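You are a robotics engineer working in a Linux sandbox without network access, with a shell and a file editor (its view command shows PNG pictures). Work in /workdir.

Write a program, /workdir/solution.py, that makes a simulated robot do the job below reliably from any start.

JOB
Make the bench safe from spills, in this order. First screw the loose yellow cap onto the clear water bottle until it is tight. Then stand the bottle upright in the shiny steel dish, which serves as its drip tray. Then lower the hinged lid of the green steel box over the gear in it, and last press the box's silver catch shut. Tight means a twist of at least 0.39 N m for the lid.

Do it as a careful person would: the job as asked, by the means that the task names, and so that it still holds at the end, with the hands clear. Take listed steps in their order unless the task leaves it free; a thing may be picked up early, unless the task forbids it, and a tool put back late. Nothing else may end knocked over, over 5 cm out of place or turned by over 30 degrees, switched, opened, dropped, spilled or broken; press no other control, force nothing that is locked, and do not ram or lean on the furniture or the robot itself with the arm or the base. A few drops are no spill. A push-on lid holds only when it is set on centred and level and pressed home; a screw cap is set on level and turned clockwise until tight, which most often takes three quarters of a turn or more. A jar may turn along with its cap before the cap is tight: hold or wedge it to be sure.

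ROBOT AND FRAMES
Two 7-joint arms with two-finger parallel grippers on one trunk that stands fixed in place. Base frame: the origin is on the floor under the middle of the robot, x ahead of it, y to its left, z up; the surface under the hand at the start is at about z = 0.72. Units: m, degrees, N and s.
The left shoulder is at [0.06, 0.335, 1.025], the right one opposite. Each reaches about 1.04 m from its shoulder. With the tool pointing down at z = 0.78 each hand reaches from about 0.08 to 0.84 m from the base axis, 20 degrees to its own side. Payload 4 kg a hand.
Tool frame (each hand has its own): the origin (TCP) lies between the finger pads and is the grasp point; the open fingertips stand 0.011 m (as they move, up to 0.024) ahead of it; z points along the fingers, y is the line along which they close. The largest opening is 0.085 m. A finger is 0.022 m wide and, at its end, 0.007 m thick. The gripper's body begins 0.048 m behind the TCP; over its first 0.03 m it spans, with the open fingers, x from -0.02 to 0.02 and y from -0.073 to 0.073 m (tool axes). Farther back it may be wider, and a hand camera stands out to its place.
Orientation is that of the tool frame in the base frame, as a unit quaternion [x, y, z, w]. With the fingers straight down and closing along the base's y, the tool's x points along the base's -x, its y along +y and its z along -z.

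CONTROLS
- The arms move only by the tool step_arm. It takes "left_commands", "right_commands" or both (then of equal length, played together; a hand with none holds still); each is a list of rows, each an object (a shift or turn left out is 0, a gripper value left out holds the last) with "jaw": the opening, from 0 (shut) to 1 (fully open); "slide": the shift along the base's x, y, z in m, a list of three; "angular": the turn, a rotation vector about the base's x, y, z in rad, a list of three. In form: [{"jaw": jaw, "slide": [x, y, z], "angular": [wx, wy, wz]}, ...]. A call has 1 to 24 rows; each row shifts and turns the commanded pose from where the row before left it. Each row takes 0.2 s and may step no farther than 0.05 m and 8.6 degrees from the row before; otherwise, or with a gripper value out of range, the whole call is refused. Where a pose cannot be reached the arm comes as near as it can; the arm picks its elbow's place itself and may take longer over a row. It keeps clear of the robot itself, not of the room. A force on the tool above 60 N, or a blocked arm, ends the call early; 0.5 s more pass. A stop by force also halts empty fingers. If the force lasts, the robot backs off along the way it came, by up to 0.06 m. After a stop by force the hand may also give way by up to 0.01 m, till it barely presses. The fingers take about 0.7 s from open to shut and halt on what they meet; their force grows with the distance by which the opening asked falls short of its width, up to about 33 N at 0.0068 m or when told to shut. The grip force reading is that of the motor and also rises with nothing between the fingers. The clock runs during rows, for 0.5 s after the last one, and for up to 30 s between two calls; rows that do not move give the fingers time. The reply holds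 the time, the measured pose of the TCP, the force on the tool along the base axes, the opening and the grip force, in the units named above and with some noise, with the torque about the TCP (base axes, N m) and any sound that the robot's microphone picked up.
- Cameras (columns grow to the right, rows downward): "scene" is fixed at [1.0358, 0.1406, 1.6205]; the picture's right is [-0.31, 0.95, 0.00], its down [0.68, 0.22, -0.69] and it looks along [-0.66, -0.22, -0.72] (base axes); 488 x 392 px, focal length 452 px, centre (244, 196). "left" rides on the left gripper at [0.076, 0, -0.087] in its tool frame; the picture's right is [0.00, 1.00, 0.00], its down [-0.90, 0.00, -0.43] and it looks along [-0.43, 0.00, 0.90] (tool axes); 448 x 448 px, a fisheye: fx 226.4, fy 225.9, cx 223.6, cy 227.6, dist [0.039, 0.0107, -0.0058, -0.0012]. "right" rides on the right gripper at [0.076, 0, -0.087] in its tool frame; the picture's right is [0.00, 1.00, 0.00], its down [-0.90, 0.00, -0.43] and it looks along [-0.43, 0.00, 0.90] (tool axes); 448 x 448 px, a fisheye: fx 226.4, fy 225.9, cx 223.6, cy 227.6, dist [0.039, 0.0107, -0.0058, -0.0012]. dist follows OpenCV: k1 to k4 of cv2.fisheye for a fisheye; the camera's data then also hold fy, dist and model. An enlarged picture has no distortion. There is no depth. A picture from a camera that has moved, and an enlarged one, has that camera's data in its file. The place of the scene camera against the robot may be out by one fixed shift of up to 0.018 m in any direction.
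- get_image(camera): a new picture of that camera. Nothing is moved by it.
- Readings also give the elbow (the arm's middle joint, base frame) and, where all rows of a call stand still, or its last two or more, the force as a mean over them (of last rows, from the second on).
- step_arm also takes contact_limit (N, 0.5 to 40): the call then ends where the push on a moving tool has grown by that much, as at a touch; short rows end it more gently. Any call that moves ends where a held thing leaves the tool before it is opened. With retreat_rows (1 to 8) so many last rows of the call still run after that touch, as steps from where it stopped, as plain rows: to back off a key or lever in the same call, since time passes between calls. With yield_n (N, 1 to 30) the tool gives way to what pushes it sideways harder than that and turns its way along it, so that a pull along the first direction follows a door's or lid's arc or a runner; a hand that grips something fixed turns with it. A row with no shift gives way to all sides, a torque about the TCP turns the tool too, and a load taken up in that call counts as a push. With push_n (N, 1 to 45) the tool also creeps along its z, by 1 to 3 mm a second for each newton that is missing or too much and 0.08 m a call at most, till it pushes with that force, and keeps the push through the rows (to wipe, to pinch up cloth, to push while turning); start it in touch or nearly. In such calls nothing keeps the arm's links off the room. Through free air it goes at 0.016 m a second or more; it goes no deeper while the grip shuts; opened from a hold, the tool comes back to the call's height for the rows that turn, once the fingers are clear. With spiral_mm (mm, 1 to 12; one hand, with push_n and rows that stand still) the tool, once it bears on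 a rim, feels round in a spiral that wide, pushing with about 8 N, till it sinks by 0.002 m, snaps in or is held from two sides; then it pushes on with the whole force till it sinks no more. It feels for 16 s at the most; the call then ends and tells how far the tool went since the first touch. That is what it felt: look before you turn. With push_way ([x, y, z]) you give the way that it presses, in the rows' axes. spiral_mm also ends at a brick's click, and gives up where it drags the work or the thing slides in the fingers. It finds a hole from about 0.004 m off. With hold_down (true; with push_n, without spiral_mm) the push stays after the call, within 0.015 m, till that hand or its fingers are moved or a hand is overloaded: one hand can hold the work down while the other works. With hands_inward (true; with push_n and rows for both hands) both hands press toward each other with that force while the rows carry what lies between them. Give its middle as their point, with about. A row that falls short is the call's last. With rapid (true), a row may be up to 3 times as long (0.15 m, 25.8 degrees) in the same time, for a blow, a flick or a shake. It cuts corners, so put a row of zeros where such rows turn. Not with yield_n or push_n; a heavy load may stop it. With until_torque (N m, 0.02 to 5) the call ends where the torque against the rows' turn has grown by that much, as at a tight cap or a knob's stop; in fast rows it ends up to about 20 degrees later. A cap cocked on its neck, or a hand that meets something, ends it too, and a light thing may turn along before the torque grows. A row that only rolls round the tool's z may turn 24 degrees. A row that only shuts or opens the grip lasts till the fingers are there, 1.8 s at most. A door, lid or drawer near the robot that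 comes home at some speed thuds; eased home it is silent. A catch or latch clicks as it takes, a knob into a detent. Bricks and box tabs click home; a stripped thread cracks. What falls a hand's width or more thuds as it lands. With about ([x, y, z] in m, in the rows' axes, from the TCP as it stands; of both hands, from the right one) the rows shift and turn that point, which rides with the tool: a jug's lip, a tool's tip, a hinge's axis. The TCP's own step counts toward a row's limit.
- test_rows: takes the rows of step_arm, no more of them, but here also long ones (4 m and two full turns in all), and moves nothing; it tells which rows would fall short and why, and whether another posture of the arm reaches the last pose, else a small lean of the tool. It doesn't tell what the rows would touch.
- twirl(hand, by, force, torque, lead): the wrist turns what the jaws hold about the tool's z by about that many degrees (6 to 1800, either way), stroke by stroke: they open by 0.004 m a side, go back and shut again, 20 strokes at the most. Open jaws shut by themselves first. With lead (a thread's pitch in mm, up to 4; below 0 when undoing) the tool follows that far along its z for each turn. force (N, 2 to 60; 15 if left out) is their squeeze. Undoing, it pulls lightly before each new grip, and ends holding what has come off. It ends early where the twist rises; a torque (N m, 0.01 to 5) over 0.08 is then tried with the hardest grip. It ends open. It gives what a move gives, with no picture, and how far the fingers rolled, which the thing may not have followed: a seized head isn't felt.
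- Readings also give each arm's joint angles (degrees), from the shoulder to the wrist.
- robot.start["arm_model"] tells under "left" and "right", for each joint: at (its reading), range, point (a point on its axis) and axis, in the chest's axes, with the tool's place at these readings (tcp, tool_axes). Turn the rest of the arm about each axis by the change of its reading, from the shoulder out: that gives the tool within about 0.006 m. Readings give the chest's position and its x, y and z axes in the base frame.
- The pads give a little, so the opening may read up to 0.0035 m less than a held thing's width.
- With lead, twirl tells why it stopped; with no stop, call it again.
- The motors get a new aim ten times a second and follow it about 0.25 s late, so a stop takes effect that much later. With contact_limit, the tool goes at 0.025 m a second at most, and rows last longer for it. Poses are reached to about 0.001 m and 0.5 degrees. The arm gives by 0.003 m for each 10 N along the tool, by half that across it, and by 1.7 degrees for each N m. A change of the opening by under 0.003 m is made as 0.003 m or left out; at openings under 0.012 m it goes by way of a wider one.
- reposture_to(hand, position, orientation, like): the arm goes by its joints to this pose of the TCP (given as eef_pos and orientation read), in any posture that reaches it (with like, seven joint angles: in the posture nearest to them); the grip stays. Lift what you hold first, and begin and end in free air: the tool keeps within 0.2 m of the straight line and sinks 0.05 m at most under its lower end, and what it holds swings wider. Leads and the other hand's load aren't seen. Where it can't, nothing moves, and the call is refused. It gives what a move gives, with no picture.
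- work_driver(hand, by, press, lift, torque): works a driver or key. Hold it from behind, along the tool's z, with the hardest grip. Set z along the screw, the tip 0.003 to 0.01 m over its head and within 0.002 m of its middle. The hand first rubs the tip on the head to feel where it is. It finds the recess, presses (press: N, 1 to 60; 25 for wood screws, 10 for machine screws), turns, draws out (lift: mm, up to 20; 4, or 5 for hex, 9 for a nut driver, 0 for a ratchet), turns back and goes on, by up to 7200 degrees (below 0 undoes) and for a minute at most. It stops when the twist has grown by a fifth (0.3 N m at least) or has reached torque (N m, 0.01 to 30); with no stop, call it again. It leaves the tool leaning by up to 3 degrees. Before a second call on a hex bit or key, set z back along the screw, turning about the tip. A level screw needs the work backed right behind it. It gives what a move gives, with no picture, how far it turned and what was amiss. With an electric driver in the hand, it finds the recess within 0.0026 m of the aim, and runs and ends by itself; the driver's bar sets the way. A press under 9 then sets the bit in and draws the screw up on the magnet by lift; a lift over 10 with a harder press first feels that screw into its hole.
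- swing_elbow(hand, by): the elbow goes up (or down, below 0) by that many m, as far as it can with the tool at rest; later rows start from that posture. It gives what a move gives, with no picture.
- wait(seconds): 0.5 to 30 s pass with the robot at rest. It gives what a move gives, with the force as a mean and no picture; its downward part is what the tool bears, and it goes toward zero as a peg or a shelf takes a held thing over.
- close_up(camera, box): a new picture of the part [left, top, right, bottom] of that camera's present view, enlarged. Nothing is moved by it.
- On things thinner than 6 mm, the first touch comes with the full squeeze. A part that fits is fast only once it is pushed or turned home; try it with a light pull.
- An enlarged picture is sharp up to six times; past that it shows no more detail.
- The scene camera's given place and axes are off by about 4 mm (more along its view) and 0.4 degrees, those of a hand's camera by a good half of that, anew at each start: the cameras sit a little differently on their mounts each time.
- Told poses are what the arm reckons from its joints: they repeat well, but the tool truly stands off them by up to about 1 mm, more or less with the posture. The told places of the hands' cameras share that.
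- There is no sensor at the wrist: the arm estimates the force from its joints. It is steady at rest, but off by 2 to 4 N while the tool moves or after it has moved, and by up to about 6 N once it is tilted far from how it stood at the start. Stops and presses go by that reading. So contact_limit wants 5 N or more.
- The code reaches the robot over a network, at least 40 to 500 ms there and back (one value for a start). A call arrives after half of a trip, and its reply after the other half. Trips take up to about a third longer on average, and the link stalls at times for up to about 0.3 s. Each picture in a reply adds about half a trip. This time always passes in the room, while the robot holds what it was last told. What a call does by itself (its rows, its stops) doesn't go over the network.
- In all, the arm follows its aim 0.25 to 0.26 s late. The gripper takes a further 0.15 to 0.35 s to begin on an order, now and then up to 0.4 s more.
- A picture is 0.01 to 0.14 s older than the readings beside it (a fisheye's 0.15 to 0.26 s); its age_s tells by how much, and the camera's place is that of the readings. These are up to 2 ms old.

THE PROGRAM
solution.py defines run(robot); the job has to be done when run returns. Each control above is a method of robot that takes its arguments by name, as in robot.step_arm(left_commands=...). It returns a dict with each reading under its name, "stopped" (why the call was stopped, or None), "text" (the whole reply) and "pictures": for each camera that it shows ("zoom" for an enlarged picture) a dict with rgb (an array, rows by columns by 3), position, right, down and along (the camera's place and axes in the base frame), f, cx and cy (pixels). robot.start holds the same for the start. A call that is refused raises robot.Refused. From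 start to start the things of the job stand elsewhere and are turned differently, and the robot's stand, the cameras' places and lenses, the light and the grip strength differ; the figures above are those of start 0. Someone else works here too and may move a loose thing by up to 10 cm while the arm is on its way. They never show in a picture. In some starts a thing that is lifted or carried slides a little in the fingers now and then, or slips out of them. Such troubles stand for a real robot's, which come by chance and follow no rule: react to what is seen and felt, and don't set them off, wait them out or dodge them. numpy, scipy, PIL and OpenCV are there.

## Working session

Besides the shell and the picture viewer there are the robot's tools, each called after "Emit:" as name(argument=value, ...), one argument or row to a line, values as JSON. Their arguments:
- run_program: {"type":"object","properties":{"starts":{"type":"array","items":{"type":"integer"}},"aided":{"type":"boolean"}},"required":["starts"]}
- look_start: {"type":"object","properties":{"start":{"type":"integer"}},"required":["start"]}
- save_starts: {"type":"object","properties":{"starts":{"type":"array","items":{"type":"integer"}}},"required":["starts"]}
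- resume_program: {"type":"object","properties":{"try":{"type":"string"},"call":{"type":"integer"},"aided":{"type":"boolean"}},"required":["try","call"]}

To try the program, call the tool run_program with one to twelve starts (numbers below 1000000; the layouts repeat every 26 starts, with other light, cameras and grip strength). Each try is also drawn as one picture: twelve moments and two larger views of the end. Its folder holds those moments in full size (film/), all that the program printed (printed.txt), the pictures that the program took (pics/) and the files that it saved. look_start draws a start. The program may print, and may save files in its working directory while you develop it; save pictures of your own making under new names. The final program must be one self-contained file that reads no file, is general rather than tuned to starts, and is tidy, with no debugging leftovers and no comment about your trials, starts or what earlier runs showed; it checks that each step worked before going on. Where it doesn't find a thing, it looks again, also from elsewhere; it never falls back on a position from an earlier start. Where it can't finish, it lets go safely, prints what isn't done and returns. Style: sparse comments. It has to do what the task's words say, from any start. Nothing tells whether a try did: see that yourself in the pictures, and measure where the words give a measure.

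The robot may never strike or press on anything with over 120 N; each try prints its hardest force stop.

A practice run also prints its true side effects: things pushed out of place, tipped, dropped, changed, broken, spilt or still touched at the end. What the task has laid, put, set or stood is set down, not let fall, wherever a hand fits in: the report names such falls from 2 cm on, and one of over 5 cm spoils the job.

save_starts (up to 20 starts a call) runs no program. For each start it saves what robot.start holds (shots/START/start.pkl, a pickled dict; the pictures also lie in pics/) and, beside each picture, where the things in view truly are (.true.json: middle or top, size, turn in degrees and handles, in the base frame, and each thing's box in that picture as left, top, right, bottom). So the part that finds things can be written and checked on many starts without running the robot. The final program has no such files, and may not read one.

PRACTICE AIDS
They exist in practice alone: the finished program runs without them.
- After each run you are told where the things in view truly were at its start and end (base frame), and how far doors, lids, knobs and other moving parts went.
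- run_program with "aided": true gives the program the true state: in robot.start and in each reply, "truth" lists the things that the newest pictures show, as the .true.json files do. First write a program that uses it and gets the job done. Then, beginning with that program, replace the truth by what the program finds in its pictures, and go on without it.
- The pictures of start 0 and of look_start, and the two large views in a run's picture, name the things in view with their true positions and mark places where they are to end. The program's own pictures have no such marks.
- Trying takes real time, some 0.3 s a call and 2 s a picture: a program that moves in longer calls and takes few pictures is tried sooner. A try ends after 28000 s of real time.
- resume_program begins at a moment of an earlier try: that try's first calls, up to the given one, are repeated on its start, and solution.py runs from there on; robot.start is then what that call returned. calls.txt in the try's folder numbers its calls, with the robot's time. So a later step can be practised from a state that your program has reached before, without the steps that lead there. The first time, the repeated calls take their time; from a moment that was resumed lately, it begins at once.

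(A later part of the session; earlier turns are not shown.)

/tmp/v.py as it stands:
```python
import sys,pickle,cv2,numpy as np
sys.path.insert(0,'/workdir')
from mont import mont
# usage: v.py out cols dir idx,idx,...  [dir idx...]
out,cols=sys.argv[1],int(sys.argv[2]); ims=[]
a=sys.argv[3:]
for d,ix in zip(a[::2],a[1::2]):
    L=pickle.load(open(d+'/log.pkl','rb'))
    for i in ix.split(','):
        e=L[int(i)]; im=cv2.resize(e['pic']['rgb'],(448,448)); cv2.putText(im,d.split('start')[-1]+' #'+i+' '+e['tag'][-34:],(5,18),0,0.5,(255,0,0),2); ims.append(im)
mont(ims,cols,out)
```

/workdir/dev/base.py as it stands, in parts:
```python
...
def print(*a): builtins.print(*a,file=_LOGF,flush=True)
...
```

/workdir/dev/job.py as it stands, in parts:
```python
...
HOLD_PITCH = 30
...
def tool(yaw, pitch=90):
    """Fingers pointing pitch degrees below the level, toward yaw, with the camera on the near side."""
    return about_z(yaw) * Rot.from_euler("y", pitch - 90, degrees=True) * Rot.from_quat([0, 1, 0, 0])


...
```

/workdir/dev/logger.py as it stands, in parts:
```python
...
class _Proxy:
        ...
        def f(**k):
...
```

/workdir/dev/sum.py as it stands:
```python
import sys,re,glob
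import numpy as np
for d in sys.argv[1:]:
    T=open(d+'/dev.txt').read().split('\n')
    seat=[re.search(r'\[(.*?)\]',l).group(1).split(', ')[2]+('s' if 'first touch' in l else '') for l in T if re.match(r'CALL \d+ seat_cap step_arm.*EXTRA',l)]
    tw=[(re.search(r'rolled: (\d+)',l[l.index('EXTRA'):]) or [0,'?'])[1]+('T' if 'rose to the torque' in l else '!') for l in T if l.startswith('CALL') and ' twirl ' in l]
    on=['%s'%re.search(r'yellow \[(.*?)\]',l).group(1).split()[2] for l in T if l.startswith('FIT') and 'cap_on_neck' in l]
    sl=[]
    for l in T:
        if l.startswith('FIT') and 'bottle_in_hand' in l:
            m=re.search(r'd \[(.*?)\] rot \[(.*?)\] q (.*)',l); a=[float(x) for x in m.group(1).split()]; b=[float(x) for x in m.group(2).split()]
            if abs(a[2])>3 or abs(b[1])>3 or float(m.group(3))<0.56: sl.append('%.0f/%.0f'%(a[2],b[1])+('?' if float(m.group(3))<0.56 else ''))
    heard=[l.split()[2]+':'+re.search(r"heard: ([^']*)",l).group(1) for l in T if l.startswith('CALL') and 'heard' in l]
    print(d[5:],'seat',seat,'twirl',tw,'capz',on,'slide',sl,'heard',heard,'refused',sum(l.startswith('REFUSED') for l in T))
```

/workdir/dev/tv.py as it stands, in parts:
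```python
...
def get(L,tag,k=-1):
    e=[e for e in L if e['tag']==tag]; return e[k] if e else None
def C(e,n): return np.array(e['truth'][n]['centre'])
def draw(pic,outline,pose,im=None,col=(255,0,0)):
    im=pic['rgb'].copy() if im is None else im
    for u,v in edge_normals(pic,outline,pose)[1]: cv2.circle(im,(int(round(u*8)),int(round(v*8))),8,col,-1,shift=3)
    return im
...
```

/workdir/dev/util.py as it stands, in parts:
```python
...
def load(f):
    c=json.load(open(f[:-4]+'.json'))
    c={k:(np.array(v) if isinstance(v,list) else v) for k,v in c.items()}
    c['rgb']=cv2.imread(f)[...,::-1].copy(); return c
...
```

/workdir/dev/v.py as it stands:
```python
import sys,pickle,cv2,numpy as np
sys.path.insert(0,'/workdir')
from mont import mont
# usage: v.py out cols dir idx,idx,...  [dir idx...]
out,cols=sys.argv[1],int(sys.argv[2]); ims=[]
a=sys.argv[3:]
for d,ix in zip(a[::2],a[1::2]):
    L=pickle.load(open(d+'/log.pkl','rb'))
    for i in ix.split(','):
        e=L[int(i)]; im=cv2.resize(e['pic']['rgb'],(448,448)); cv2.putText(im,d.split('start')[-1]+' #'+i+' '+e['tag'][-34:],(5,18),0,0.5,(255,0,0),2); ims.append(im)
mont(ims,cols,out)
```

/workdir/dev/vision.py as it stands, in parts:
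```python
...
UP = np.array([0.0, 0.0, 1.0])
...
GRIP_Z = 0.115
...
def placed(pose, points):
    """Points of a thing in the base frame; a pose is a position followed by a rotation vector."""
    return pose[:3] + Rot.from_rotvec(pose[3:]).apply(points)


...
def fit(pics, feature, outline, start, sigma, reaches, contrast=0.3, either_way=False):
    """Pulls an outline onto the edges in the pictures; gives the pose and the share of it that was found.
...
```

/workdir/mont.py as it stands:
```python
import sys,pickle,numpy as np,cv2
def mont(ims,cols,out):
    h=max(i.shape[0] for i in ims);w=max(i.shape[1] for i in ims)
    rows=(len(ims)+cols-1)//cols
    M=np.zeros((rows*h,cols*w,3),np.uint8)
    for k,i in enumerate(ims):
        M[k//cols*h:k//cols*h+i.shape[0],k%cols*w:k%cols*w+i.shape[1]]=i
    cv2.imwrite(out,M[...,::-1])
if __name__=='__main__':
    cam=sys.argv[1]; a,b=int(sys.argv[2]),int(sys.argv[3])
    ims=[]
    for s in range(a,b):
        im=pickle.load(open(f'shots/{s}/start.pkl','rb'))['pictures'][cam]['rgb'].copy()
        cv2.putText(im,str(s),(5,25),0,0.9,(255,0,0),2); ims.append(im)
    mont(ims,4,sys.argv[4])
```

```bash
cd /workdir; python3 dev/sum.py runs/026_*; grep -n -E "stand_in_dish|bottle_in_hand|carry_bottle|lower_bottle|release_bottle|back_off|bottle_stands|PRINT" runs/026_start111/dev.txt | cut -c1-230 | sed -n 1,60p
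```

```text
026_start100 seat ['0.9507'] twirl ['261T'] capz ['0.9332', '0.9297'] slide [] heard [] refused 0
026_start101 seat ['0.9511'] twirl ['232T'] capz ['0.933', '0.9296'] slide [] heard [] refused 0
026_start102 seat ['0.9517'] twirl ['232T'] capz ['0.9327', '0.9287'] slide [] heard ['pick_cap:thud', 'pick_cap:thud', 'pick_cap:thud'] refused 0
026_start103 seat ['0.9507'] twirl ['232T'] capz ['0.9327', '0.9297'] slide ['-14/-8', '-23/-13', '-23/-13', '-23/-13', '-24/-12', '-24/-12', '-23/-12', '-15/-9', '-14/-8', '-6/-2', '-6/-2', '-5/-2'] heard ['pick_cap:thud'] refused 0
026_start104 seat ['0.9507'] twirl ['232T'] capz ['0.933', '0.9294'] slide ['-6/-3', '-5/-3'] heard [] refused 0
026_start105 seat ['0.9498'] twirl ['232T'] capz ['0.9331', '0.9294'] slide ['-5/-1', '-5/-2', '-5/-2'] heard [] refused 0
026_start106 seat ['0.9508'] twirl ['262T'] capz ['0.9325', '0.9301'] slide [] heard [] refused 0
026_start107 seat ['0.951'] twirl ['232T'] capz ['0.9331', '0.9295'] slide [] heard [] refused 0
026_start108 seat ['0.9515'] twirl ['252T'] capz ['0.933', '0.9296'] slide [] heard [] refused 1
026_start109 seat ['0.9509'] twirl ['232T'] capz ['0.9321', '0.9286'] slide [] heard [] refused 0
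026_start110 seat ['0.9501'] twirl ['260T'] capz ['0.9325', '0.9294'] slide [] heard [] refused 0
026_start111 seat ['0.9513'] twirl ['261T'] capz ['0.933', '0.9296'] slide ['-27/-2?', '15/-12?', '14/-12?', '-9/-15'] heard ['survey/to_lookout:thud, thud'] refused 0
17:FIT grip_bottle/bottle_stands/measure_top 9 yellow [ 0.5556 -0.0858  0.919 ] d [ 1.9 -0.3 -0.5] rot [0. 0. 0.] q 0.87
19:FIT grip_bottle/bottle_stands/measure_top 11 yellow [ 0.5553 -0.0791  0.9199] d [1.6 6.4 0.4] rot [0. 0. 0.] q 0.89
21:FIT grip_bottle/bottle_stands/measure_top 13 yellow [ 0.5555 -0.0805  0.9201] d [1.8 5.  0.6] rot [0. 0. 0.] q 0.86
23:FIT grip_bottle/bottle_stands/measure_top 15 yellow [ 0.5557 -0.0817  0.9202] d [2.  3.8 0.7] rot [0. 0. 0.] q 0.86
28:FIT move_to_work_spot/carry_bottle/bottle_in_hand/measure_label 19 green [ 0.5539 -0.0853  0.8488] d [ 0.2 -0.1  0. ] rot [ 0. -0.  0.] q 0.89
29:CALL 39 move_to_work_spot/carry_bottle step_arm right t 48.9 [0.5177, -0.1074, 0.8503] w 0.0596 F [-0.7, 0.3, -6.2] j [-22, 58, -28, 94, -43, 55, -45] 
30:FIT move_to_work_spot/carry_bottle/bottle_in_hand/measure_label 21 green [ 0.5172 -0.1069  0.8488] d [-0.5  0.5 -1.5] rot [0.  0.7 0. ] q 0.87
31:CALL 42 move_to_work_spot/carry_bottle step_arm right t 50.8 [0.4802, -0.1305, 0.8518] w 0.0596 F [-1.1, 1.7, -6.0] j [-24, 58, -28, 95, -37, 61, -43] 
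32:FIT move_to_work_spot/lower_bottle/carry_bottle/bottle_in_hand/measure_label 23 green [ 0.4799 -0.1297  0.8507] d [-0.3  0.8 -1.1] rot [0.  0.1 0. ] q 0.92
33:CALL 45 move_to_work_spot/lower_bottle/carry_bottle step_arm right t 52.2 [0.4802, -0.1298, 0.844] w 0.0596 F [-1.0, 1.6, -6.6] j [-24, 59, -28, 95, -37, 61, -43] 
34:FIT move_to_work_spot/lower_bottle/bottle_in_hand/measure_label 25 green [ 0.48   -0.1297  0.8429] d [-0.2  0.1 -1.1] rot [ 0.   0.1 -0. ] q 0.92
35:CALL 48 move_to_work_spot/lower_bottle step_arm right t 54.7 [0.4801, -0.1303, 0.8363] w 0.0596 F [-0.6, 0.6, -3.9] j [-24, 60, -28, 95, -37, 60, -43] EXTRA ["stopped in row 7 (right hand): the force on the tool changed by as m
36:CALL 49 move_to_work_spot/release_bottle step_arm right t 56.4 [0.4801, -0.1302, 0.8362] w 0.0681 F [-0.8, 1.3, -1.3] j [-24, 60, -28, 95, -37, 60, -43] 
37:CALL 50 move_to_work_spot/release_bottle step_arm right t 57.7 [0.48, -0.1303, 0.8362] w 0.0849 F [-0.8, 1.3, -1.2] j [-24, 60, -28, 95, -37, 60, -43] 
77:CALL 102 stand_in_dish step_arm left t 155.0 [0.4992, 0.0001, 1.1602] w 0.0851 F [2.2, -1.1, 0.1] j [25, 26, -28, 57, 18, 87, 155] 
78:CALL 103 stand_in_dish step_arm right t 157.3 [0.4801, -0.1304, 0.9022] w 0.0584 F [-0.2, 1.7, -6.0] j [-24, 52, -29, 95, -38, 66, -47] 
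79:FIT carry_bottle/bottle_in_hand/measure_label 51 green [ 0.4817 -0.1304  0.875 ] d [  1.6   0.  -27.2] rot [ 0. -2.  0.] q 0.53
80:CALL 106 carry_bottle step_arm right t 159.9 [0.4307, -0.2407, 0.9016] w 0.0584 F [-0.8, 1.1, -5.9] j [-34, 51, -26, 95, -28, 78, -41] 
81:FIT carry_bottle/bottle_in_hand/measure_label 55 green [ 0.4305 -0.24    0.9163] d [-0.2  0.7 14.7] rot [  0.  -12.5   0. ] q 0.50
82:CALL 111 carry_bottle step_arm right t 162.0 [0.4295, -0.2425, 0.9027] w 0.0584 F [-0.4, 1.3, -6.4] j [-34, 51, -26, 95, -28, 78, -40] 
83:FIT lower_bottle/carry_bottle/bottle_in_hand/measure_label 57 green [ 0.4291 -0.2419  0.9169] d [-0.4  0.6 14.2] rot [ -0.  -12.5   0. ] q 0.50
84:CALL 114 lower_bottle/carry_bottle step_arm right t 164.3 [0.4311, -0.2385, 0.8752] w 0.0589 F [-2.2, 0.7, 37.1] j [-34, 55, -25, 95, -28, 75, -38] 
85:CALL 115 lower_bottle/carry_bottle step_arm right t 165.7 [0.433, -0.2408, 0.8589] w 0.0584 F [4.8, 2.3, 40.7] j [-34, 56, -24, 95, -27, 73, -36] 
86:FIT lower_bottle/bottle_in_hand/measure_label 59 green [ 0.4342 -0.2413  0.8501] d [ 1.2 -0.5 -8.8] rot [  0.  -14.8   0. ] q 0.85
87:CALL 118 lower_bottle step_arm right t 167.5 [0.434, -0.2411, 0.8592] w 0.0584 F [0.2, 2.8, -3.7] j [-33, 56, -24, 95, -27, 73, -37] EXTRA ["stopped in row 3 (right hand): the force on the tool changed by as much as was asked; 
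88:CALL 119 release_bottle step_arm right t 168.7 [0.4336, -0.2413, 0.8581] w 0.0681 F [0.0, 1.9, -1.4] j [-34, 56, -24, 95, -27, 73, -36] 
89:CALL 120 release_bottle step_arm right t 169.9 [0.4336, -0.2413, 0.8581] w 0.0851 F [0.0, 2.0, -1.6] j [-34, 56, -24, 95, -27, 73, -36] 
90:CALL 121 back_off_bottle step_arm right t 171.8 [0.4712, -0.3331, 0.8976] w 0.0851 F [-2.0, 2.8, -3.9] j [-38, 57, -21, 78, -24, 91, -39] 
91:FIT bottle_stands/measure_top 61 yellow [ 0.43  -0.242  0.944] d [0. 0. 0.] rot [0. 0. 0.] q 0.00
92:CALL 124 stand_in_dish step_arm right t 173.7 [0.4715, -0.3331, 1.0497] w 0.0851 F [-0.8, 0.9, -6.2] j [-38, 45, -24, 71, -29, 106, -50] 
93:PRINT Trying to stand the bottle in the dish: the bottle does not stand upright in the dish
170:PRINT Trying to stand the bottle in the dish: cannot find the bottle
246:PRINT Trying to stand the bottle in the dish: cannot find the bottle
322:PRINT Trying to stand the bottle in the dish: cannot find the bottle
503:PRINT Trying to stand the bottle in the dish: cannot find the bottle
580:PRINT Trying to stand the bottle in the dish: cannot find the bottle
656:PRINT Trying to stand the bottle in the dish: cannot find the bottle
817:PRINT Trying to stand the bottle in the dish: cannot find the bottle
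893:PRINT Trying to stand the bottle in the dish: cannot find the bottle
970:PRINT Trying to stand the bottle in the dish: cannot find the bottle
1045:PRINT Trying to stand the bottle in the dish: cannot find the bottle
1205:PRINT Trying to stand the bottle in the dish: cannot find the bottle
1207:PRINT Not done: stand the bottle in the dish; lower the box's lid; press the catch shut
```

View /workdir/runs/026_start111/film.png

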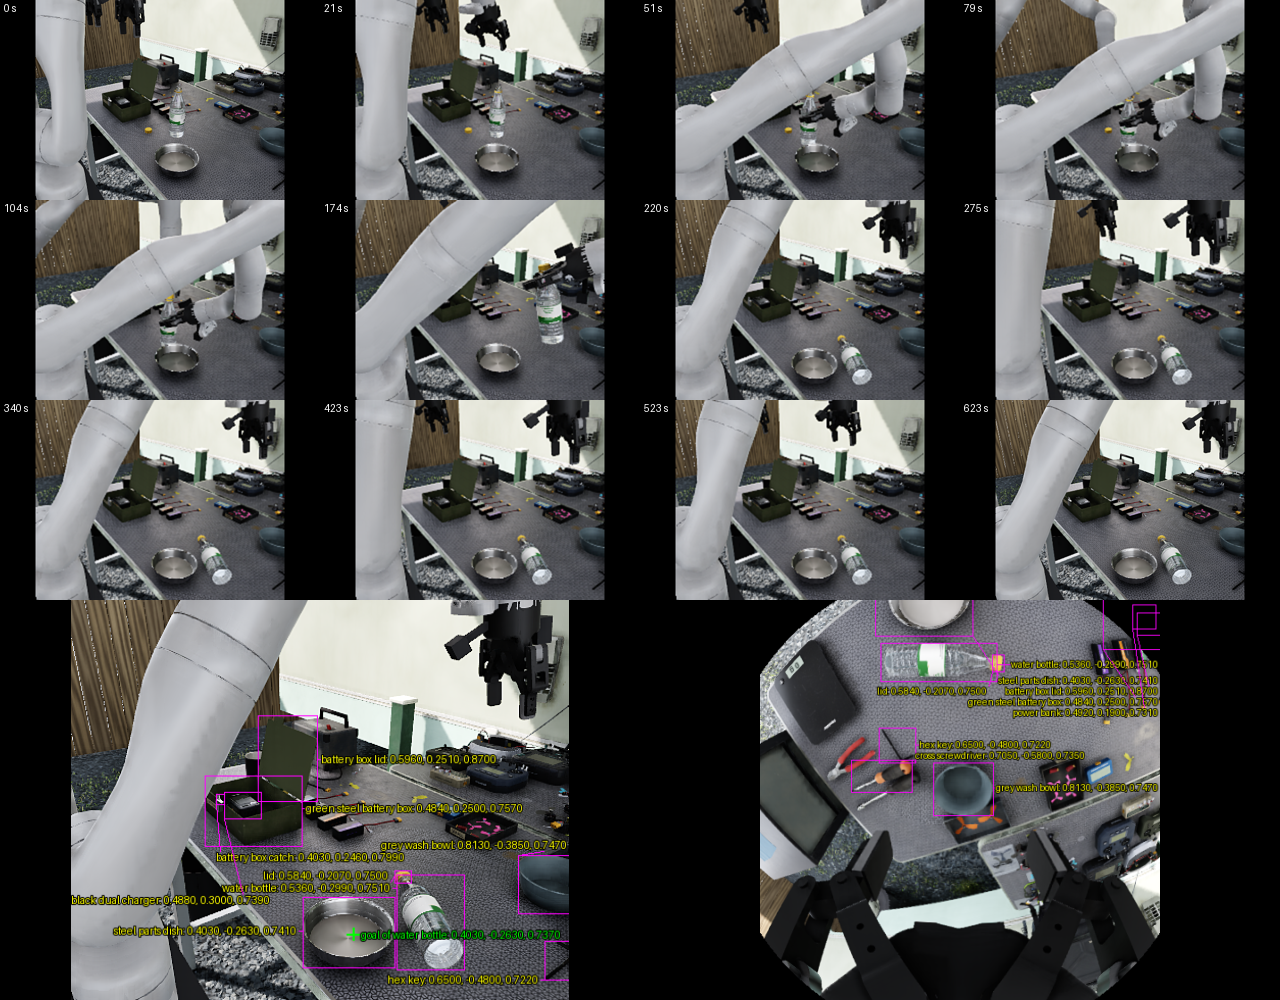

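```bash
cd /workdir && for s in 103 105; do echo == $s; grep -E "move_to_work_spot|stand_in_dish|bottle_in_hand|carry_bottle|lower_bottle|PRINT" runs/026_start$s/dev.txt | grep -v "release_bottle" | sed 's/move_to_work_spot/mws/; s/bottle_in_hand\/measure_label/bih/; s/step_arm //; s/ j \[.*\] / /' | cut -c1-150 | head -48; done; grep -B3 -A3 REFUSED runs/026_start108/dev.txt | cut -c1-200; python3 dev/v.py /tmp/a.png 4 runs/026_start111 25,51,55,59 runs/026_start103 19,21,23,25
```

```text
== 103
CALL 35 mws right t 52.8 [0.7779, -0.1544, 0.8505] w 0.0583 F [-0.4, -2.7, -2.9] 
FIT mws/carry_bottle/bih 19 green [ 0.7783 -0.1528  0.837 ] d [  0.4   1.6 -13.5] rot [ 0.  -7.8  0. ] q 0.81
CALL 38 mws/carry_bottle right t 56.2 [0.708, -0.1608, 0.8628] w 0.0581 F [-0.6, -1.4, -3.4] 
FIT mws/carry_bottle/bih 21 green [ 0.7063 -0.163   0.8395] d [ -1.7  -2.2 -23.3] rot [ -0.  -13.1   0. ] q 0.74
CALL 41 mws/carry_bottle right t 59.2 [0.6366, -0.1612, 0.8732] w 0.0581 F [-1.1, -2.6, -3.4] 
FIT mws/carry_bottle/bih 23 green [ 0.6346 -0.1656  0.8501] d [ -2.   -4.4 -23.1] rot [  0.  -12.6  -0. ] q 0.76
CALL 44 mws/carry_bottle right t 62.1 [0.5636, -0.1657, 0.8733] w 0.0581 F [-1.0, -1.7, -3.4] 
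FIT mws/carry_bottle/bih 25 green [ 0.5642 -0.1704  0.8501] d [  0.6  -4.7 -23.2] rot [ -0.  -12.7   0. ] q 0.76
CALL 47 mws/carry_bottle right t 65.2 [0.4911, -0.1696, 0.8734] w 0.0581 F [-0.6, -0.8, -4.2] 
FIT mws/carry_bottle/bih 27 green [ 0.4924 -0.1748  0.8492] d [  1.3  -5.2 -24.2] rot [ -0. -12.   0.] q 0.66
CALL 50 mws/carry_bottle right t 68.2 [0.4175, -0.1764, 0.8735] w 0.0581 F [-0.9, -1.6, -2.8] 
FIT mws/lower_bottle/carry_bottle/bih 29 green [ 0.4204 -0.1801  0.8496] d [  2.9  -3.7 -23.9] rot [ -0.  -12.1   0. ] q 0.74
CALL 53 mws/lower_bottle/carry_bottle right t 69.9 [0.4165, -0.176, 0.8667] w 0.0581 F [-0.6, -1.6, -3.3] 
FIT mws/lower_bottle/bih 31 green [ 0.4194 -0.1799  0.8433] d [  2.9  -3.9 -23.4] rot [  0.  -11.9  -0. ] q 0.74
CALL 56 mws/lower_bottle right t 73.3 [0.4166, -0.1766, 0.8564] w 0.0581 F [-0.2, -1.1, -0.1] EXTRA ["stopped in row 9 (right hand): the force on the 
CALL 59 mws right t 77.6 [0.4196, -0.1799, 0.8356] w 0.0852 F [-1.9, -1.7, 3.4] 
CALL 60 mws/shut_on_bottle right t 79.7 [0.42, -0.1798, 0.8358] w 0.0581 F [-0.2, -1.1, 5.8] 
FIT mws/shut_on_bottle/measure_label 33 green [ 0.4237 -0.1842  0.8346] d [ 3.7 -4.4 -1.2] rot [0. 0. 0.] q 0.89
PRINT Trying to screw the cap on: the left hand was stopped in row 5 (left hand): the held thing left the tool; the commanded pose is now the measured
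FIT lower_bottle/carry_bottle/bih 47 green [ 0.42  -0.18   0.835] d [ 0.  -0.1 -0.8] rot [ 0.  -0.1 -0. ] q 0.84
CALL 94 lower_bottle/carry_bottle right t 123.6 [0.4193, -0.1799, 0.8426] w 0.0581 F [-1.5, -0.8, -3.5] 
FIT lower_bottle/bih 49 green [ 0.4198 -0.1799  0.8427] d [0.5 0.  0.1] rot [-0.  -0.3  0. ] q 0.85
CALL 97 lower_bottle right t 126.6 [0.42, -0.1796, 0.8355] w 0.0581 F [-0.7, -1.1, -1.9] EXTRA ["stopped in row 7 (right hand): the force on the tool 
CALL 137 mws right t 192.8 [0.4251, -0.1835, 0.8497] w 0.0581 F [-0.3, -1.0, -2.2] 
FIT mws/carry_bottle/bih 69 green [ 0.4248 -0.1836  0.8494] d [-0.3 -0.1 -0.3] rot [ 0.  -0.7 -0. ] q 0.90
CALL 140 mws/carry_bottle right t 196.0 [0.3905, -0.1999, 0.8517] w 0.0581 F [-1.0, -0.5, 1.7] 
FIT mws/lower_bottle/carry_bottle/bih 71 green [ 0.3894 -0.1993  0.8371] d [ -1.1   0.6 -14.6] rot [-0.  -8.6 -0. ] q 0.81
CALL 143 mws/lower_bottle/carry_bottle right t 198.2 [0.3896, -0.1988, 0.8565] w 0.0581 F [-0.5, -1.0, -3.1] 
FIT mws/lower_bottle/bih 73 green [ 0.3903 -0.1998  0.842 ] d [  0.7  -1.  -14.5] rot [-0.  -8.5  0. ] q 0.79
CALL 146 mws/lower_bottle right t 201.1 [0.3898, -0.1984, 0.8486] w 0.0581 F [0.6, -2.4, -1.3] EXTRA ["stopped in row 6 (right hand): the force on the
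CALL 149 mws right t 205.4 [0.3899, -0.2004, 0.8353] w 0.0852 F [-0.3, -1.8, 2.8] 
CALL 150 mws/shut_on_bottle right t 207.5 [0.3903, -0.2006, 0.8355] w 0.0581 F [-0.2, -1.6, 6.2] 
FIT mws/shut_on_bottle/measure_label 75 green [ 0.3937 -0.2046  0.8349] d [ 3.4 -4.  -0.6] rot [0. 0. 0.] q 0.90
PRINT Trying to screw the cap on: the left hand was stopped in row 13 (left hand): the held thing left the tool; the commanded pose is now the measure
FIT lower_bottle/carry_bottle/bih 97 green [ 0.3906 -0.2008  0.8351] d [ 0.2 -0.3 -0.5] rot [-0.  -0.5 -0. ] q 0.92
CALL 222 lower_bottle/carry_bottle right t 346.7 [0.3904, -0.2005, 0.8437] w 0.0581 F [-0.8, -0.4, -2.1] 
FIT lower_bottle/bih 99 green [ 0.3906 -0.2006  0.843 ] d [ 0.2 -0.1 -0.7] rot [ 0.  -0.3 -0. ] q 0.92
CALL 225 lower_bottle right t 349.6 [0.3903, -0.2002, 0.8357] w 0.0581 F [-0.6, -0.9, -1.1] EXTRA ["stopped in row 6 (right hand): the force on the to
CALL 271 mws right t 425.3 [0.3959, -0.2031, 0.8492] w 0.0581 F [-0.5, -1.6, -1.9] 
FIT mws/carry_bottle/bih 125 green [ 0.3959 -0.2039  0.8492] d [-0.  -0.8 -0. ] rot [-0.  -1.1  0. ] q 0.89
CALL 274 mws/carry_bottle right t 427.5 [0.3705, -0.2096, 0.8503] w 0.0581 F [-1.7, -1.3, -2.1] 
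FIT mws/lower_bottle/carry_bottle/bih 127 green [ 0.3708 -0.2101  0.8509] d [ 0.3 -0.5  0.6] rot [ 0.  -1.3 -0. ] q 0.85
CALL 277 mws/lower_bottle/carry_bottle right t 429.3 [0.3691, -0.209, 0.8425] w 0.0581 F [-1.5, -0.4, -1.1] 
FIT mws/lower_bottle/bih 129 green [ 0.3694 -0.2096  0.8428] d [ 0.3 -0.6  0.3] rot [ 0. -1. -0.] q 0.89
CALL 280 mws/lower_bottle right t 432.1 [0.3695, -0.209, 0.8355] w 0.0581 F [0.5, -0.8, -0.3] EXTRA ["stopped in row 6 (right hand): the force on the 
CALL 283 mws right t 435.8 [0.3698, -0.21, 0.8353] w 0.0852 F [0.0, -0.6, 2.8] 
CALL 284 mws/shut_on_bottle right t 438.1 [0.3701, -0.2101, 0.8357] w 0.0581 F [-0.2, -0.4, 5.8] 
FIT mws/shut_on_bottle/measure_label 131 green [ 0.3708 -0.2108  0.8349] d [ 0.7 -0.7 -0.8] rot [0. 0. 0.] q 0.90
== 105
CALL 35 mws right t 58.2 [0.6687, -0.1687, 0.8496] w 0.06 F [0.2, 2.1, -6.9] 
FIT mws/carry_bottle/bih 19 green [ 0.6689 -0.1685  0.8473] d [ 0.2  0.2 -2.3] rot [ 0.   0.2 -0. ] q 0.90
CALL 38 mws/carry_bottle right t 60.7 [0.6062, -0.1685, 0.8526] w 0.06 F [0.7, 1.6, -6.0] 
FIT mws/carry_bottle/bih 21 green [ 0.6064 -0.1688  0.8508] d [ 0.2 -0.3 -1.8] rot [ 0.  -0.5  0. ] q 0.85
CALL 41 mws/carry_bottle right t 63.2 [0.5449, -0.1694, 0.8524] w 0.06 F [0.5, 0.7, -5.2] 
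FIT mws/carry_bottle/bih 23 green [ 0.5448 -0.1684  0.8497] d [-0.1  1.  -2.7] rot [-0.   0.7  0. ] q 0.90
CALL 44 mws/carry_bottle right t 65.6 [0.4824, -0.1701, 0.8527] w 0.06 F [0.8, 0.8, -4.7] 
FIT mws/carry_bottle/bih 25 green [ 0.4821 -0.1695  0.85  ] d [-0.3  0.6 -2.7] rot [ 0.   0.1 -0. ] q 0.94
CALL 47 mws/carry_bottle right t 68.0 [0.4207, -0.1706, 0.8525] w 0.06 F [1.4, 0.4, -6.1] 
FIT mws/lower_bottle/carry_bottle/bih 27 green [ 0.4204 -0.1699  0.8499] d [-0.3  0.7 -2.6] rot [-0.  -0.3 -0. ] q 0.89
CALL 50 mws/lower_bottle/carry_bottle right t 69.4 [0.4196, -0.1703, 0.8456] w 0.06 F [0.4, 1.0, -4.8] 
FIT mws/lower_bottle/bih 29 green [ 0.4194 -0.1699  0.8437] d [-0.2  0.4 -1.9] rot [ 0.  -0.1 -0. ] q 0.90
CALL 53 mws/lower_bottle right t 72.1 [0.4201, -0.1706, 0.8376] w 0.06 F [0.1, 0.2, -2.9] EXTRA ["stopped in row 7 (right hand): the force on the tool
CALL 56 mws right t 75.5 [0.4201, -0.1705, 0.8354] w 0.0851 F [0.4, 0.3, 1.5] 
CALL 57 mws/shut_on_bottle right t 77.5 [0.4206, -0.1706, 0.8355] w 0.0597 F [1.1, 0.3, 3.8] 
FIT mws/shut_on_bottle/measure_label 31 green [ 0.4205 -0.1702  0.8349] d [-0.1  0.4 -0.6] rot [0. 0. 0.] q 0.90
CALL 107 stand_in_dish left t 163.8 [0.501, -0.0001, 1.16] w 0.0851 F [-0.9, -0.4, -0.3] 
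CALL 108 stand_in_dish right t 165.9 [0.4202, -0.1709, 0.9001] w 0.0414 F [1.0, 1.3, -0.7] EXTRA ['stopped in row 6 (right hand): the held thing left 
PRINT Trying to stand the bottle in the dish: the right hand was stopped in row 6 (right hand): the held thing left the tool; the commanded pose is no
CALL 155 stand_in_dish left t 232.7 [0.4998, 0.0017, 1.1609] w 0.0851 F [-1.8, -1.0, 0.0] 
CALL 156 stand_in_dish right t 234.5 [0.4136, -0.1617, 0.9022] w 0.0589 F [1.2, 1.0, -5.5] 
FIT carry_bottle/bih 81 green [ 0.414  -0.1617  0.9013] d [ 0.4  0.  -0.9] rot [ 0.  -0.2 -0. ] q 0.90
CALL 159 carry_bottle right t 240.0 [0.5902, -0.3947, 0.902] w 0.0589 F [-0.7, 2.0, -6.2] 
FIT carry_bottle/bih 85 green [ 0.5895 -0.3964  0.8969] d [-0.7 -1.7 -5.1] rot [-0.  -1.4 -0. ] q 0.94
CALL 164 carry_bottle right t 242.1 [0.5934, -0.3937, 0.9069] w 0.0589 F [-1.6, 1.5, -5.9] 
FIT lower_bottle/carry_bottle/bih 87 green [ 0.5924 -0.3957  0.9018] d [-1.  -2.  -5.1] rot [ 0.  -1.6  0. ] q 0.92
CALL 167 lower_bottle/carry_bottle right t 244.6 [0.5932, -0.3938, 0.8621] w 0.0589 F [-0.1, 2.0, -5.1] 
FIT lower_bottle/bih 89 green [ 0.5918 -0.3959  0.857 ] d [-1.4 -2.1 -5.1] rot [ 0.  -1.5 -0. ] q 0.92
CALL 170 lower_bottle right t 247.4 [0.5927, -0.394, 0.8541] w 0.0589 F [-0.7, 1.7, -3.7] EXTRA ["stopped in row 8 (right hand): the force on the tool
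CALL 176 stand_in_dish right t 253.8 [0.5441, -0.4817, 1.0495] w 0.0851 F [0.1, 1.2, -2.3] 
PRINT Done: the bottle is capped and in its dish, the box is shut and latched.
CALL 17 locate_bottle step_arm right t 35.3 [0.3763, -0.0753, 1.013] w 0.0853 F [0.6, 0.4, -0.7] j [22, 4, -23, 113, 13, 45, 150] 
FIT locate_bottle/measure_bottle/measure_top 8 yellow [ 0.4094 -0.0613  0.9178] d [ 2.5  0.9 -1.7] rot [0. 0. 0.] q 1.00
CALL 20 locate_bottle step_arm right t 37.0 [0.3764, -0.0747, 1.1007] w 0.0853 F [-0.5, 1.6, 0.5] j [21, 0, -23, 100, 8, 61, 156] 
REFUSED 21 reposture_to it found no way there; nothing moved
PRINT Trying to screw the cap on: it found no way there; nothing moved
CALL 22 free_left step_arm left t 38.0 [0.4801, 0.2498, 1.1196] w 0.0853 F [-0.5, 0.0, 2.3] j [10, 9, -4, 84, 5, 78, 155] 
CALL 23 survey/to_lookout reposture_to left t 38.8 [0.4801, 0.2498, 1.1196] w 0.0853 F [-0.5, 0.1, 2.3] j [10, 9, -4, 84, 5, 78, 155] 
```

View /tmp/a.png

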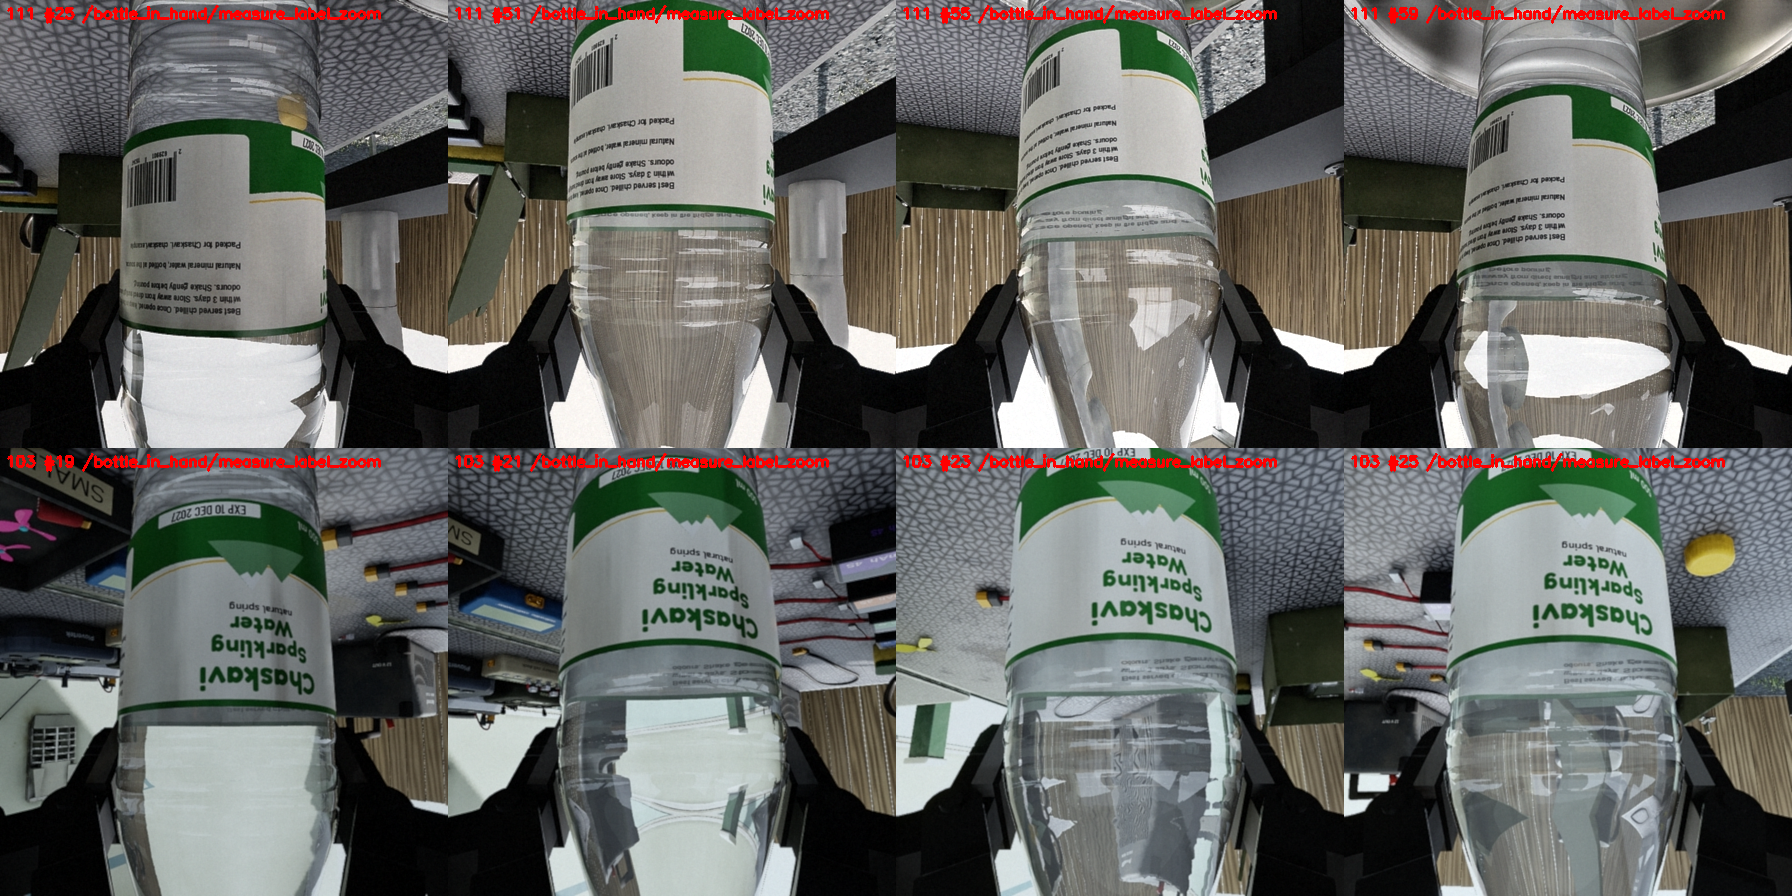

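```bash
cd /workdir && grep -E "grip_bottle reposture|locate_bottle step_arm right" runs/026_start108/dev.txt | cut -c1-200; grep -h -E "grip_bottle reposture" runs/02[46]_*/dev.txt | cut -d' ' -f7- | cut -c1-130 | sort -k2 | awk '{print}' | head -30; cat > dev/t10.py <<'E'
from tv import *
exec(open('/workdir/dev/job.py').read())
def meas(pic,pos,rot):
    upright=rot*tool(0,HOLD_PITCH).inv(); res=[]
    for slide in (0,0.015,0.03,0.045):
        start=np.r_[pos-upright.apply(slide*UP),upright.as_rotvec()]
        res.append(fit([pic],green,label_outline,start,[0.006,0.003,0.012,0.06,0.2,0],[0.014,0.008,0.004,0.002],contrast=0.2))
    return res,upright
ims=[]
for d in ['026_start111','026_start103','023_start24','026_start104']:
    L=pickle.load(open('/workdir/runs/'+d+'/log.pkl','rb'))
    for i,e in enumerate(L):
        if e['tag'].endswith('bottle_in_hand/measure_label'):
            pic={k:np.asarray(v) if isinstance(v,list) else v for k,v in e['pic'].items()}; pos=np.array(e['pose'][0]); rot=Rot.from_quat(e['pose'][1])
            t=time.time(); res,up=meas(pic,pos,rot); t=time.time()-t
            p,q=max(res,key=lambda f:f[1])
            print(d[-3:],i,np.round([r[1] for r in res],2).tolist(),up.inv().apply(p[:3]-pos)*1000,np.degrees((up.inv()*Rot.from_rotvec(p[3:])).as_rotvec()),'%.1fs'%t, (C(e,'water bottle')-placed(p,(0.106-GRIP_Z)*UP))*1000 if e['truth'] else '',e['truth']['water bottle'].get('tilt') if e['truth'] else '')
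            if d.endswith('111') and i>45 or d.endswith('103') and i in(18,20,26,70): ims.append(draw(pic,label_outline,p))
mont(ims,4,'/tmp/a.png')
E
cd dev && python3 t10.py
```

```text
CALL 17 locate_bottle step_arm right t 35.3 [0.3763, -0.0753, 1.013] w 0.0853 F [0.6, 0.4, -0.7] j [22, 4, -23, 113, 13, 45, 150] 
CALL 20 locate_bottle step_arm right t 37.0 [0.3764, -0.0747, 1.1007] w 0.0853 F [-0.5, 1.6, 0.5] j [21, 0, -23, 100, 8, 61, 156] 
CALL 37 locate_bottle step_arm right t 56.5 [0.3765, -0.074, 1.0121] w 0.0853 F [-0.6, -0.2, 0.2] j [22, 4, -24, 113, 13, 45, 151] 
CALL 40 locate_bottle step_arm right t 59.0 [0.3753, -0.0739, 1.0998] w 0.0853 F [0.1, 0.8, -0.8] j [21, 0, -23, 100, 8, 61, 157] 
CALL 41 grip_bottle reposture_to right t 72.1 [0.4691, -0.1537, 1.1046] w 0.0853 F [2.7, -1.0, -2.8] j [-34, 59, -77, 68, -4, 94, -89] 
639.9 [0.442, -0.2943, 1.105] w 0.0852 F [0.2, -1.4, 3.0] j [-44, 60, -76, 63, -1, 112, -80] 
410.0 [0.4597, -0.2937, 1.1048] w 0.0852 F [0.4, -1.3, 4.4] j [-45, 64, -84, 62, 4, 110, -87] 
72.1 [0.4691, -0.1537, 1.1046] w 0.0853 F [2.7, -1.0, -2.8] j [-34, 59, -77, 68, -4, 94, -89] 
218.5 [0.4722, -0.2554, 1.1049] w 0.0851 F [0.0, 1.5, -0.1] j [-43, 61, -80, 64, 0, 103, -87] 
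175.2 [0.4743, -0.2732, 1.1055] w 0.0851 F [-0.2, 1.0, -1.9] j [-46, 65, -87, 64, 5, 103, -91] 
141.8 [0.476, -0.2789, 1.1055] w 0.0851 F [-0.9, 2.9, -0.6] j [-32, 44, -29, 64, -30, 111, -59] 
238.9 [0.4763, -0.2786, 1.1047] w 0.0847 F [-0.5, 1.6, -0.1] j [-33, 44, -30, 65, -29, 110, -59] 
178.1 [0.4766, -0.2798, 1.1053] w 0.0852 F [0.4, -1.7, 2.8] j [-33, 44, -30, 65, -29, 110, -60] 
338.8 [0.4768, -0.2789, 1.1048] w 0.0851 F [-0.4, 3.2, -0.9] j [-33, 44, -30, 65, -29, 111, -60] 
37.0 [0.4796, -0.3885, 1.1051] w 0.0853 F [0.6, 0.7, 0.1] j [-50, 44, -33, 65, -28, 109, -62] 
32.6 [0.4961, -0.3302, 1.1049] w 0.0851 F [-0.2, 1.1, -0.9] j [-41, 42, -28, 67, -33, 106, -62] 
29.2 [0.5162, -0.424, 1.1048] w 0.0851 F [-0.4, 3.0, 0.5] j [-57, 41, -32, 71, -35, 96, -67] 
33.6 [0.5571, -0.1955, 1.1051] w 0.0851 F [-2.0, 1.7, -2.0] j [-32, 36, -29, 78, -43, 82, -71] 
51.5 [0.621, -0.1932, 1.1048] w 0.0852 F [-0.7, 0.0, 1.2] j [-17, 27, -6, 89, -64, 68, -71] 
45.0 [0.6223, -0.2682, 1.1054] w 0.0851 F [0.2, 2.8, -0.4] j [-28, 29, -9, 87, -60, 71, -71] 
35.9 [0.6359, -0.2497, 1.1053] w 0.0851 F [0.2, -0.3, 2.3] j [-26, 27, -10, 90, -62, 65, -73] 
34.2 [0.6478, -0.3318, 1.1048] w 0.0851 F [-0.9, 0.8, -1.2] j [-34, 27, -10, 91, -63, 63, -73] 
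31.9 [0.6482, -0.3327, 1.1052] w 0.0853 F [-2.1, 3.6, -0.6] j [-32, 26, -9, 91, -64, 63, -73] 
45.1 [0.6595, -0.271, 1.1055] w 0.0852 F [0.2, -1.1, 1.1] j [-25, 25, -9, 93, -66, 56, -75] 
46.7 [0.687, -0.203, 1.1047] w 0.0853 F [-0.8, -0.7, 1.7] j [-9, 27, 2, 90, -72, 56, -76] 
37.4 [0.7056, -0.2385, 1.1053] w 0.0852 F [-2.1, -2.0, 1.0] j [-10, 28, 5, 87, -72, 57, -78] 
45.2 [0.7427, -0.1574, 1.1053] w 0.0853 F [-1.0, -2.0, -1.5] j [-5, 34, 1, 77, -68, 54, -84] 
42.5 [0.7464, -0.1566, 1.105] w 0.0851 F [-0.8, -0.5, -0.6] j [-4, 35, 1, 76, -68, 54, -85] 
57.3 [0.753, -0.2715, 1.1055] w 0.0851 F [-2.3, -2.4, 0.3] j [-10, 33, 9, 79, -73, 58, -82] 
52.4 [0.7564, -0.2739, 1.1053] w 0.0853 F [0.1, 0.7, -0.5] j [-9, 34, 10, 78, -73, 58, -82] 
111 18 [0.95, 0.95, 0.32, 0.35] [-1.9  1.5 -2.1] [-0.3  1.1  0. ] 0.2s  
111 20 [0.92, 0.92, 0.26, 0.34] [-1.7  1.6 -3. ] [0.2 0.8 0. ] 0.2s  
111 22 [0.92, 0.92, 0.34, 0.32] [-1.9  1.8 -2.5] [ 0.2 -0.2  0. ] 0.2s  
111 24 [0.92, 0.92, 0.26, 0.32] [-2.3  1.4 -2.7] [ 0.3 -0.1 -0. ] 0.2s  
111 50 [0.5, 0.6, 0.56, 0.35] [ -4.2  -1.2 -28. ] [-1.1 -3.1 -0. ] 0.2s  
111 54 [0.5, 0.32, 0.76, 0.76] [  1.4   0.4 -30.4] [ -1.7 -12.7  -0. ] 0.2s  
111 56 [0.5, 0.37, 0.76, 0.74] [  1.3   0.5 -30.7] [ -1.7 -12.6   0. ] 0.2s  
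111 58 [0.58, 0.82, 0.82, 0.23] [ -2.6   0.5 -10.3] [  1.  -15.3   0. ] 0.2s  
103 18 [0.68, 0.73, 0.82, 0.27] [  0.2   1.4 -15. ] [-0.1 -6.8 -0. ] 0.2s  
103 20 [0.5, 0.79, 0.77, 0.47] [  0.2   0.  -25.5] [ -1. -12.   0.] 0.1s  
103 22 [0.5, 0.81, 0.81, 0.52] [  0.1   0.7 -26. ] [ -0.9 -11.7  -0. ] 0.1s  
103 24 [0.5, 0.81, 0.77, 0.32] [ -0.1  -0.7 -25.3] [ -0.8 -11.8   0. ] 0.2s  
103 26 [0.5, 0.76, 0.76, 0.32] [ -0.1  -0.3 -26.6] [ -0.5 -11.1   0. ] 0.1s  
103 28 [0.5, 0.76, 0.76, 0.27] [  0.1  -0.8 -26.1] [ -0.8 -11.1   0. ] 0.2s  
103 30 [0.5, 0.77, 0.76, 0.26] [ -0.3  -0.7 -25.7] [ -0.8 -11.3  -0. ] 0.2s  
103 46 [0.66, 0.66, 0.39, 0.37] [ 0.1 -0.7 -6. ] [0.3 0.9 0. ] 0.2s  
103 48 [0.63, 0.63, 0.4, 0.4] [ 0.1 -1.1 -5.3] [0.3 0.9 0. ] 0.2s  
103 68 [0.81, 0.77, 0.35, 0.35] [-2.8 -0.5 -1.6] [-0.  -0.2  0. ] 0.2s  
103 70 [0.69, 0.71, 0.82, 0.26] [ -0.9  -0.3 -16.3] [ 0.4 -7.9  0. ] 0.2s  
103 72 [0.74, 0.71, 0.73, 0.24] [ -2.2  -0.8 -15.7] [ 0.5 -8.6  0. ] 0.2s  
103 96 [0.63, 0.63, 0.37, 0.37] [-0.9 -1.1 -5.7] [ 0.8  0.5 -0. ] 0.2s  
103 98 [0.63, 0.65, 0.37, 0.37] [-0.6 -1.1 -5.8] [ 0.8  0.6 -0. ] 0.2s  
103 124 [0.82, 0.79, 0.32, 0.35] [-3.1 -0.5 -1.1] [ 0.4 -0.5 -0. ] 0.2s  
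103 126 [0.92, 0.6, 0.34, 0.29] [-3.4 -0.7 -0.5] [ 0.4 -1.2  0. ] 0.2s  
103 128 [0.85, 0.87, 0.32, 0.35] [-3.  -0.8 -1.1] [ 0.5 -0.4 -0. ] 0.2s  
103 152 [0.94, 0.94, 0.34, 0.35] [-3.9 -0.6 -1.4] [ 0.1 -0.2  0. ] 0.2s  
103 154 [0.92, 0.92, 0.35, 0.35] [-4.6 -0.8 -1.4] [ 0.1 -0.2 -0. ] 0.2s  
103 196 [0.63, 0.63, 0.34, 0.35] [ 3.7 -0.9 -4.1] [ 0.2 -1.3  0. ] 0.2s  
103 200 [0.79, 0.89, 0.31, 0.29] [-3.4 -0.1 -7. ] [-0.1 -2.6  0. ] 0.2s  
103 202 [0.9, 0.9, 0.29, 0.29] [-4.2 -0.8 -6.5] [-0.2 -2.9  0. ] 0.2s  
103 204 [0.81, 0.84, 0.32, 0.32] [-2.9  0.1 -6.3] [-0.2 -2.8 -0. ] 0.2s  
t24 18 [0.9, 0.9, 0.34, 0.37] [-0.9 -1.7 -1.2] [-0.3 -0.8 -0. ] 0.1s [-1.6  1.5  1.7] 0
t24 20 [0.87, 0.87, 0.34, 0.34] [-0.8 -0.9 -1.6] [ 0.  -0.1 -0. ] 0.1s [-1.1  1.5  1.6] 1
t24 22 [0.89, 0.87, 0.34, 0.35] [-0.5 -0.5 -1.6] [ 0.2 -0.7 -0. ] 0.1s [-1.5  0.7  2.1] 1
t24 24 [0.95, 0.95, 0.35, 0.39] [-1.  -0.4 -1.7] [ 0.2 -0.5 -0. ] 0.1s [-1.7  1.   2.6] 1
t24 26 [0.89, 0.9, 0.35, 0.39] [-0.9 -0.3 -1.6] [ 0.1 -0.5 -0. ] 0.1s [-1.   0.9  2.4] 1
t24 40 [0.95, 0.95, 0.35, 0.37] [-0.7 -0.4 -1.3] [-0.  -0.6  0. ] 0.1s [-1.4  0.5  1.4] 0
t24 42 [0.87, 0.89, 0.87, 0.34] [-2.5 -0.5 -8.5] [ 0.3 -2.5  0. ] 0.1s [-1.8  1.6  1.7] 0
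t24 80 [0.85, 0.87, 0.35, 0.37] [ 0.1 -0.6 -1.9] [ 0.4 -0.8 -0. ] 0.1s [-1.4  0.8  2.3] 0
t24 84 [0.81, 0.82, 0.84, 0.32] [ -3.2  -2.4 -10.1] [  0.4 -10.4   0. ] 0.2s [-0.4  3.1  1.5] 8
t24 86 [0.81, 0.82, 0.82, 0.34] [ -4.1  -2.8 -10.5] [  0.4 -10.4   0. ] 0.1s [-1.   3.6  0.8] 0
t24 88 [0.9, 0.92, 0.9, 0.32] [-3.6 -1.  -9.9] [  0.3 -10.9   0. ] 0.1s [0.1 4.1 0.6] 0
104 18 [0.9, 0.89, 0.21, 0.29] [ 0.5 -0.7 -0.4] [ 0.5 -0.8 -0. ] 0.1s  
104 20 [0.89, 0.89, 0.21, 0.31] [ 1.  -1.3 -1.2] [ 0.3 -0.2  0. ] 0.1s  
104 22 [0.84, 0.85, 0.19, 0.31] [ 1.8 -0.6 -1.6] [ 0.2  0.4 -0. ] 0.1s  
104 24 [0.87, 0.87, 0.21, 0.26] [ 2.2 -0.7 -1.2] [0.5 0.2 0. ] 0.1s  
104 26 [0.94, 0.94, 0.21, 0.29] [-1.2 -1.4 -5.4] [ 0.2 -5.   0. ] 0.1s  
104 28 [0.95, 0.95, 0.21, 0.27] [-1.7 -1.4 -5. ] [ 0.3 -5.2 -0. ] 0.1s  
104 54 [0.87, 0.89, 0.23, 0.29] [-0.  -1.6 -1.4] [ 0.3 -1.  -0. ] 0.1s  
104 58 [0.87, 0.89, 0.21, 0.31] [ 0.3 -0.8 -1.3] [ 0.  -0.7 -0. ] 0.1s  
104 60 [0.87, 0.85, 0.23, 0.32] [-0.6 -1.2 -1.1] [-0.2 -1.3 -0. ] 0.1s  
104 62 [0.84, 0.85, 0.21, 0.29] [-0.2 -1.  -1.4] [-0.2 -0.9  0. ] 0.1s  
```

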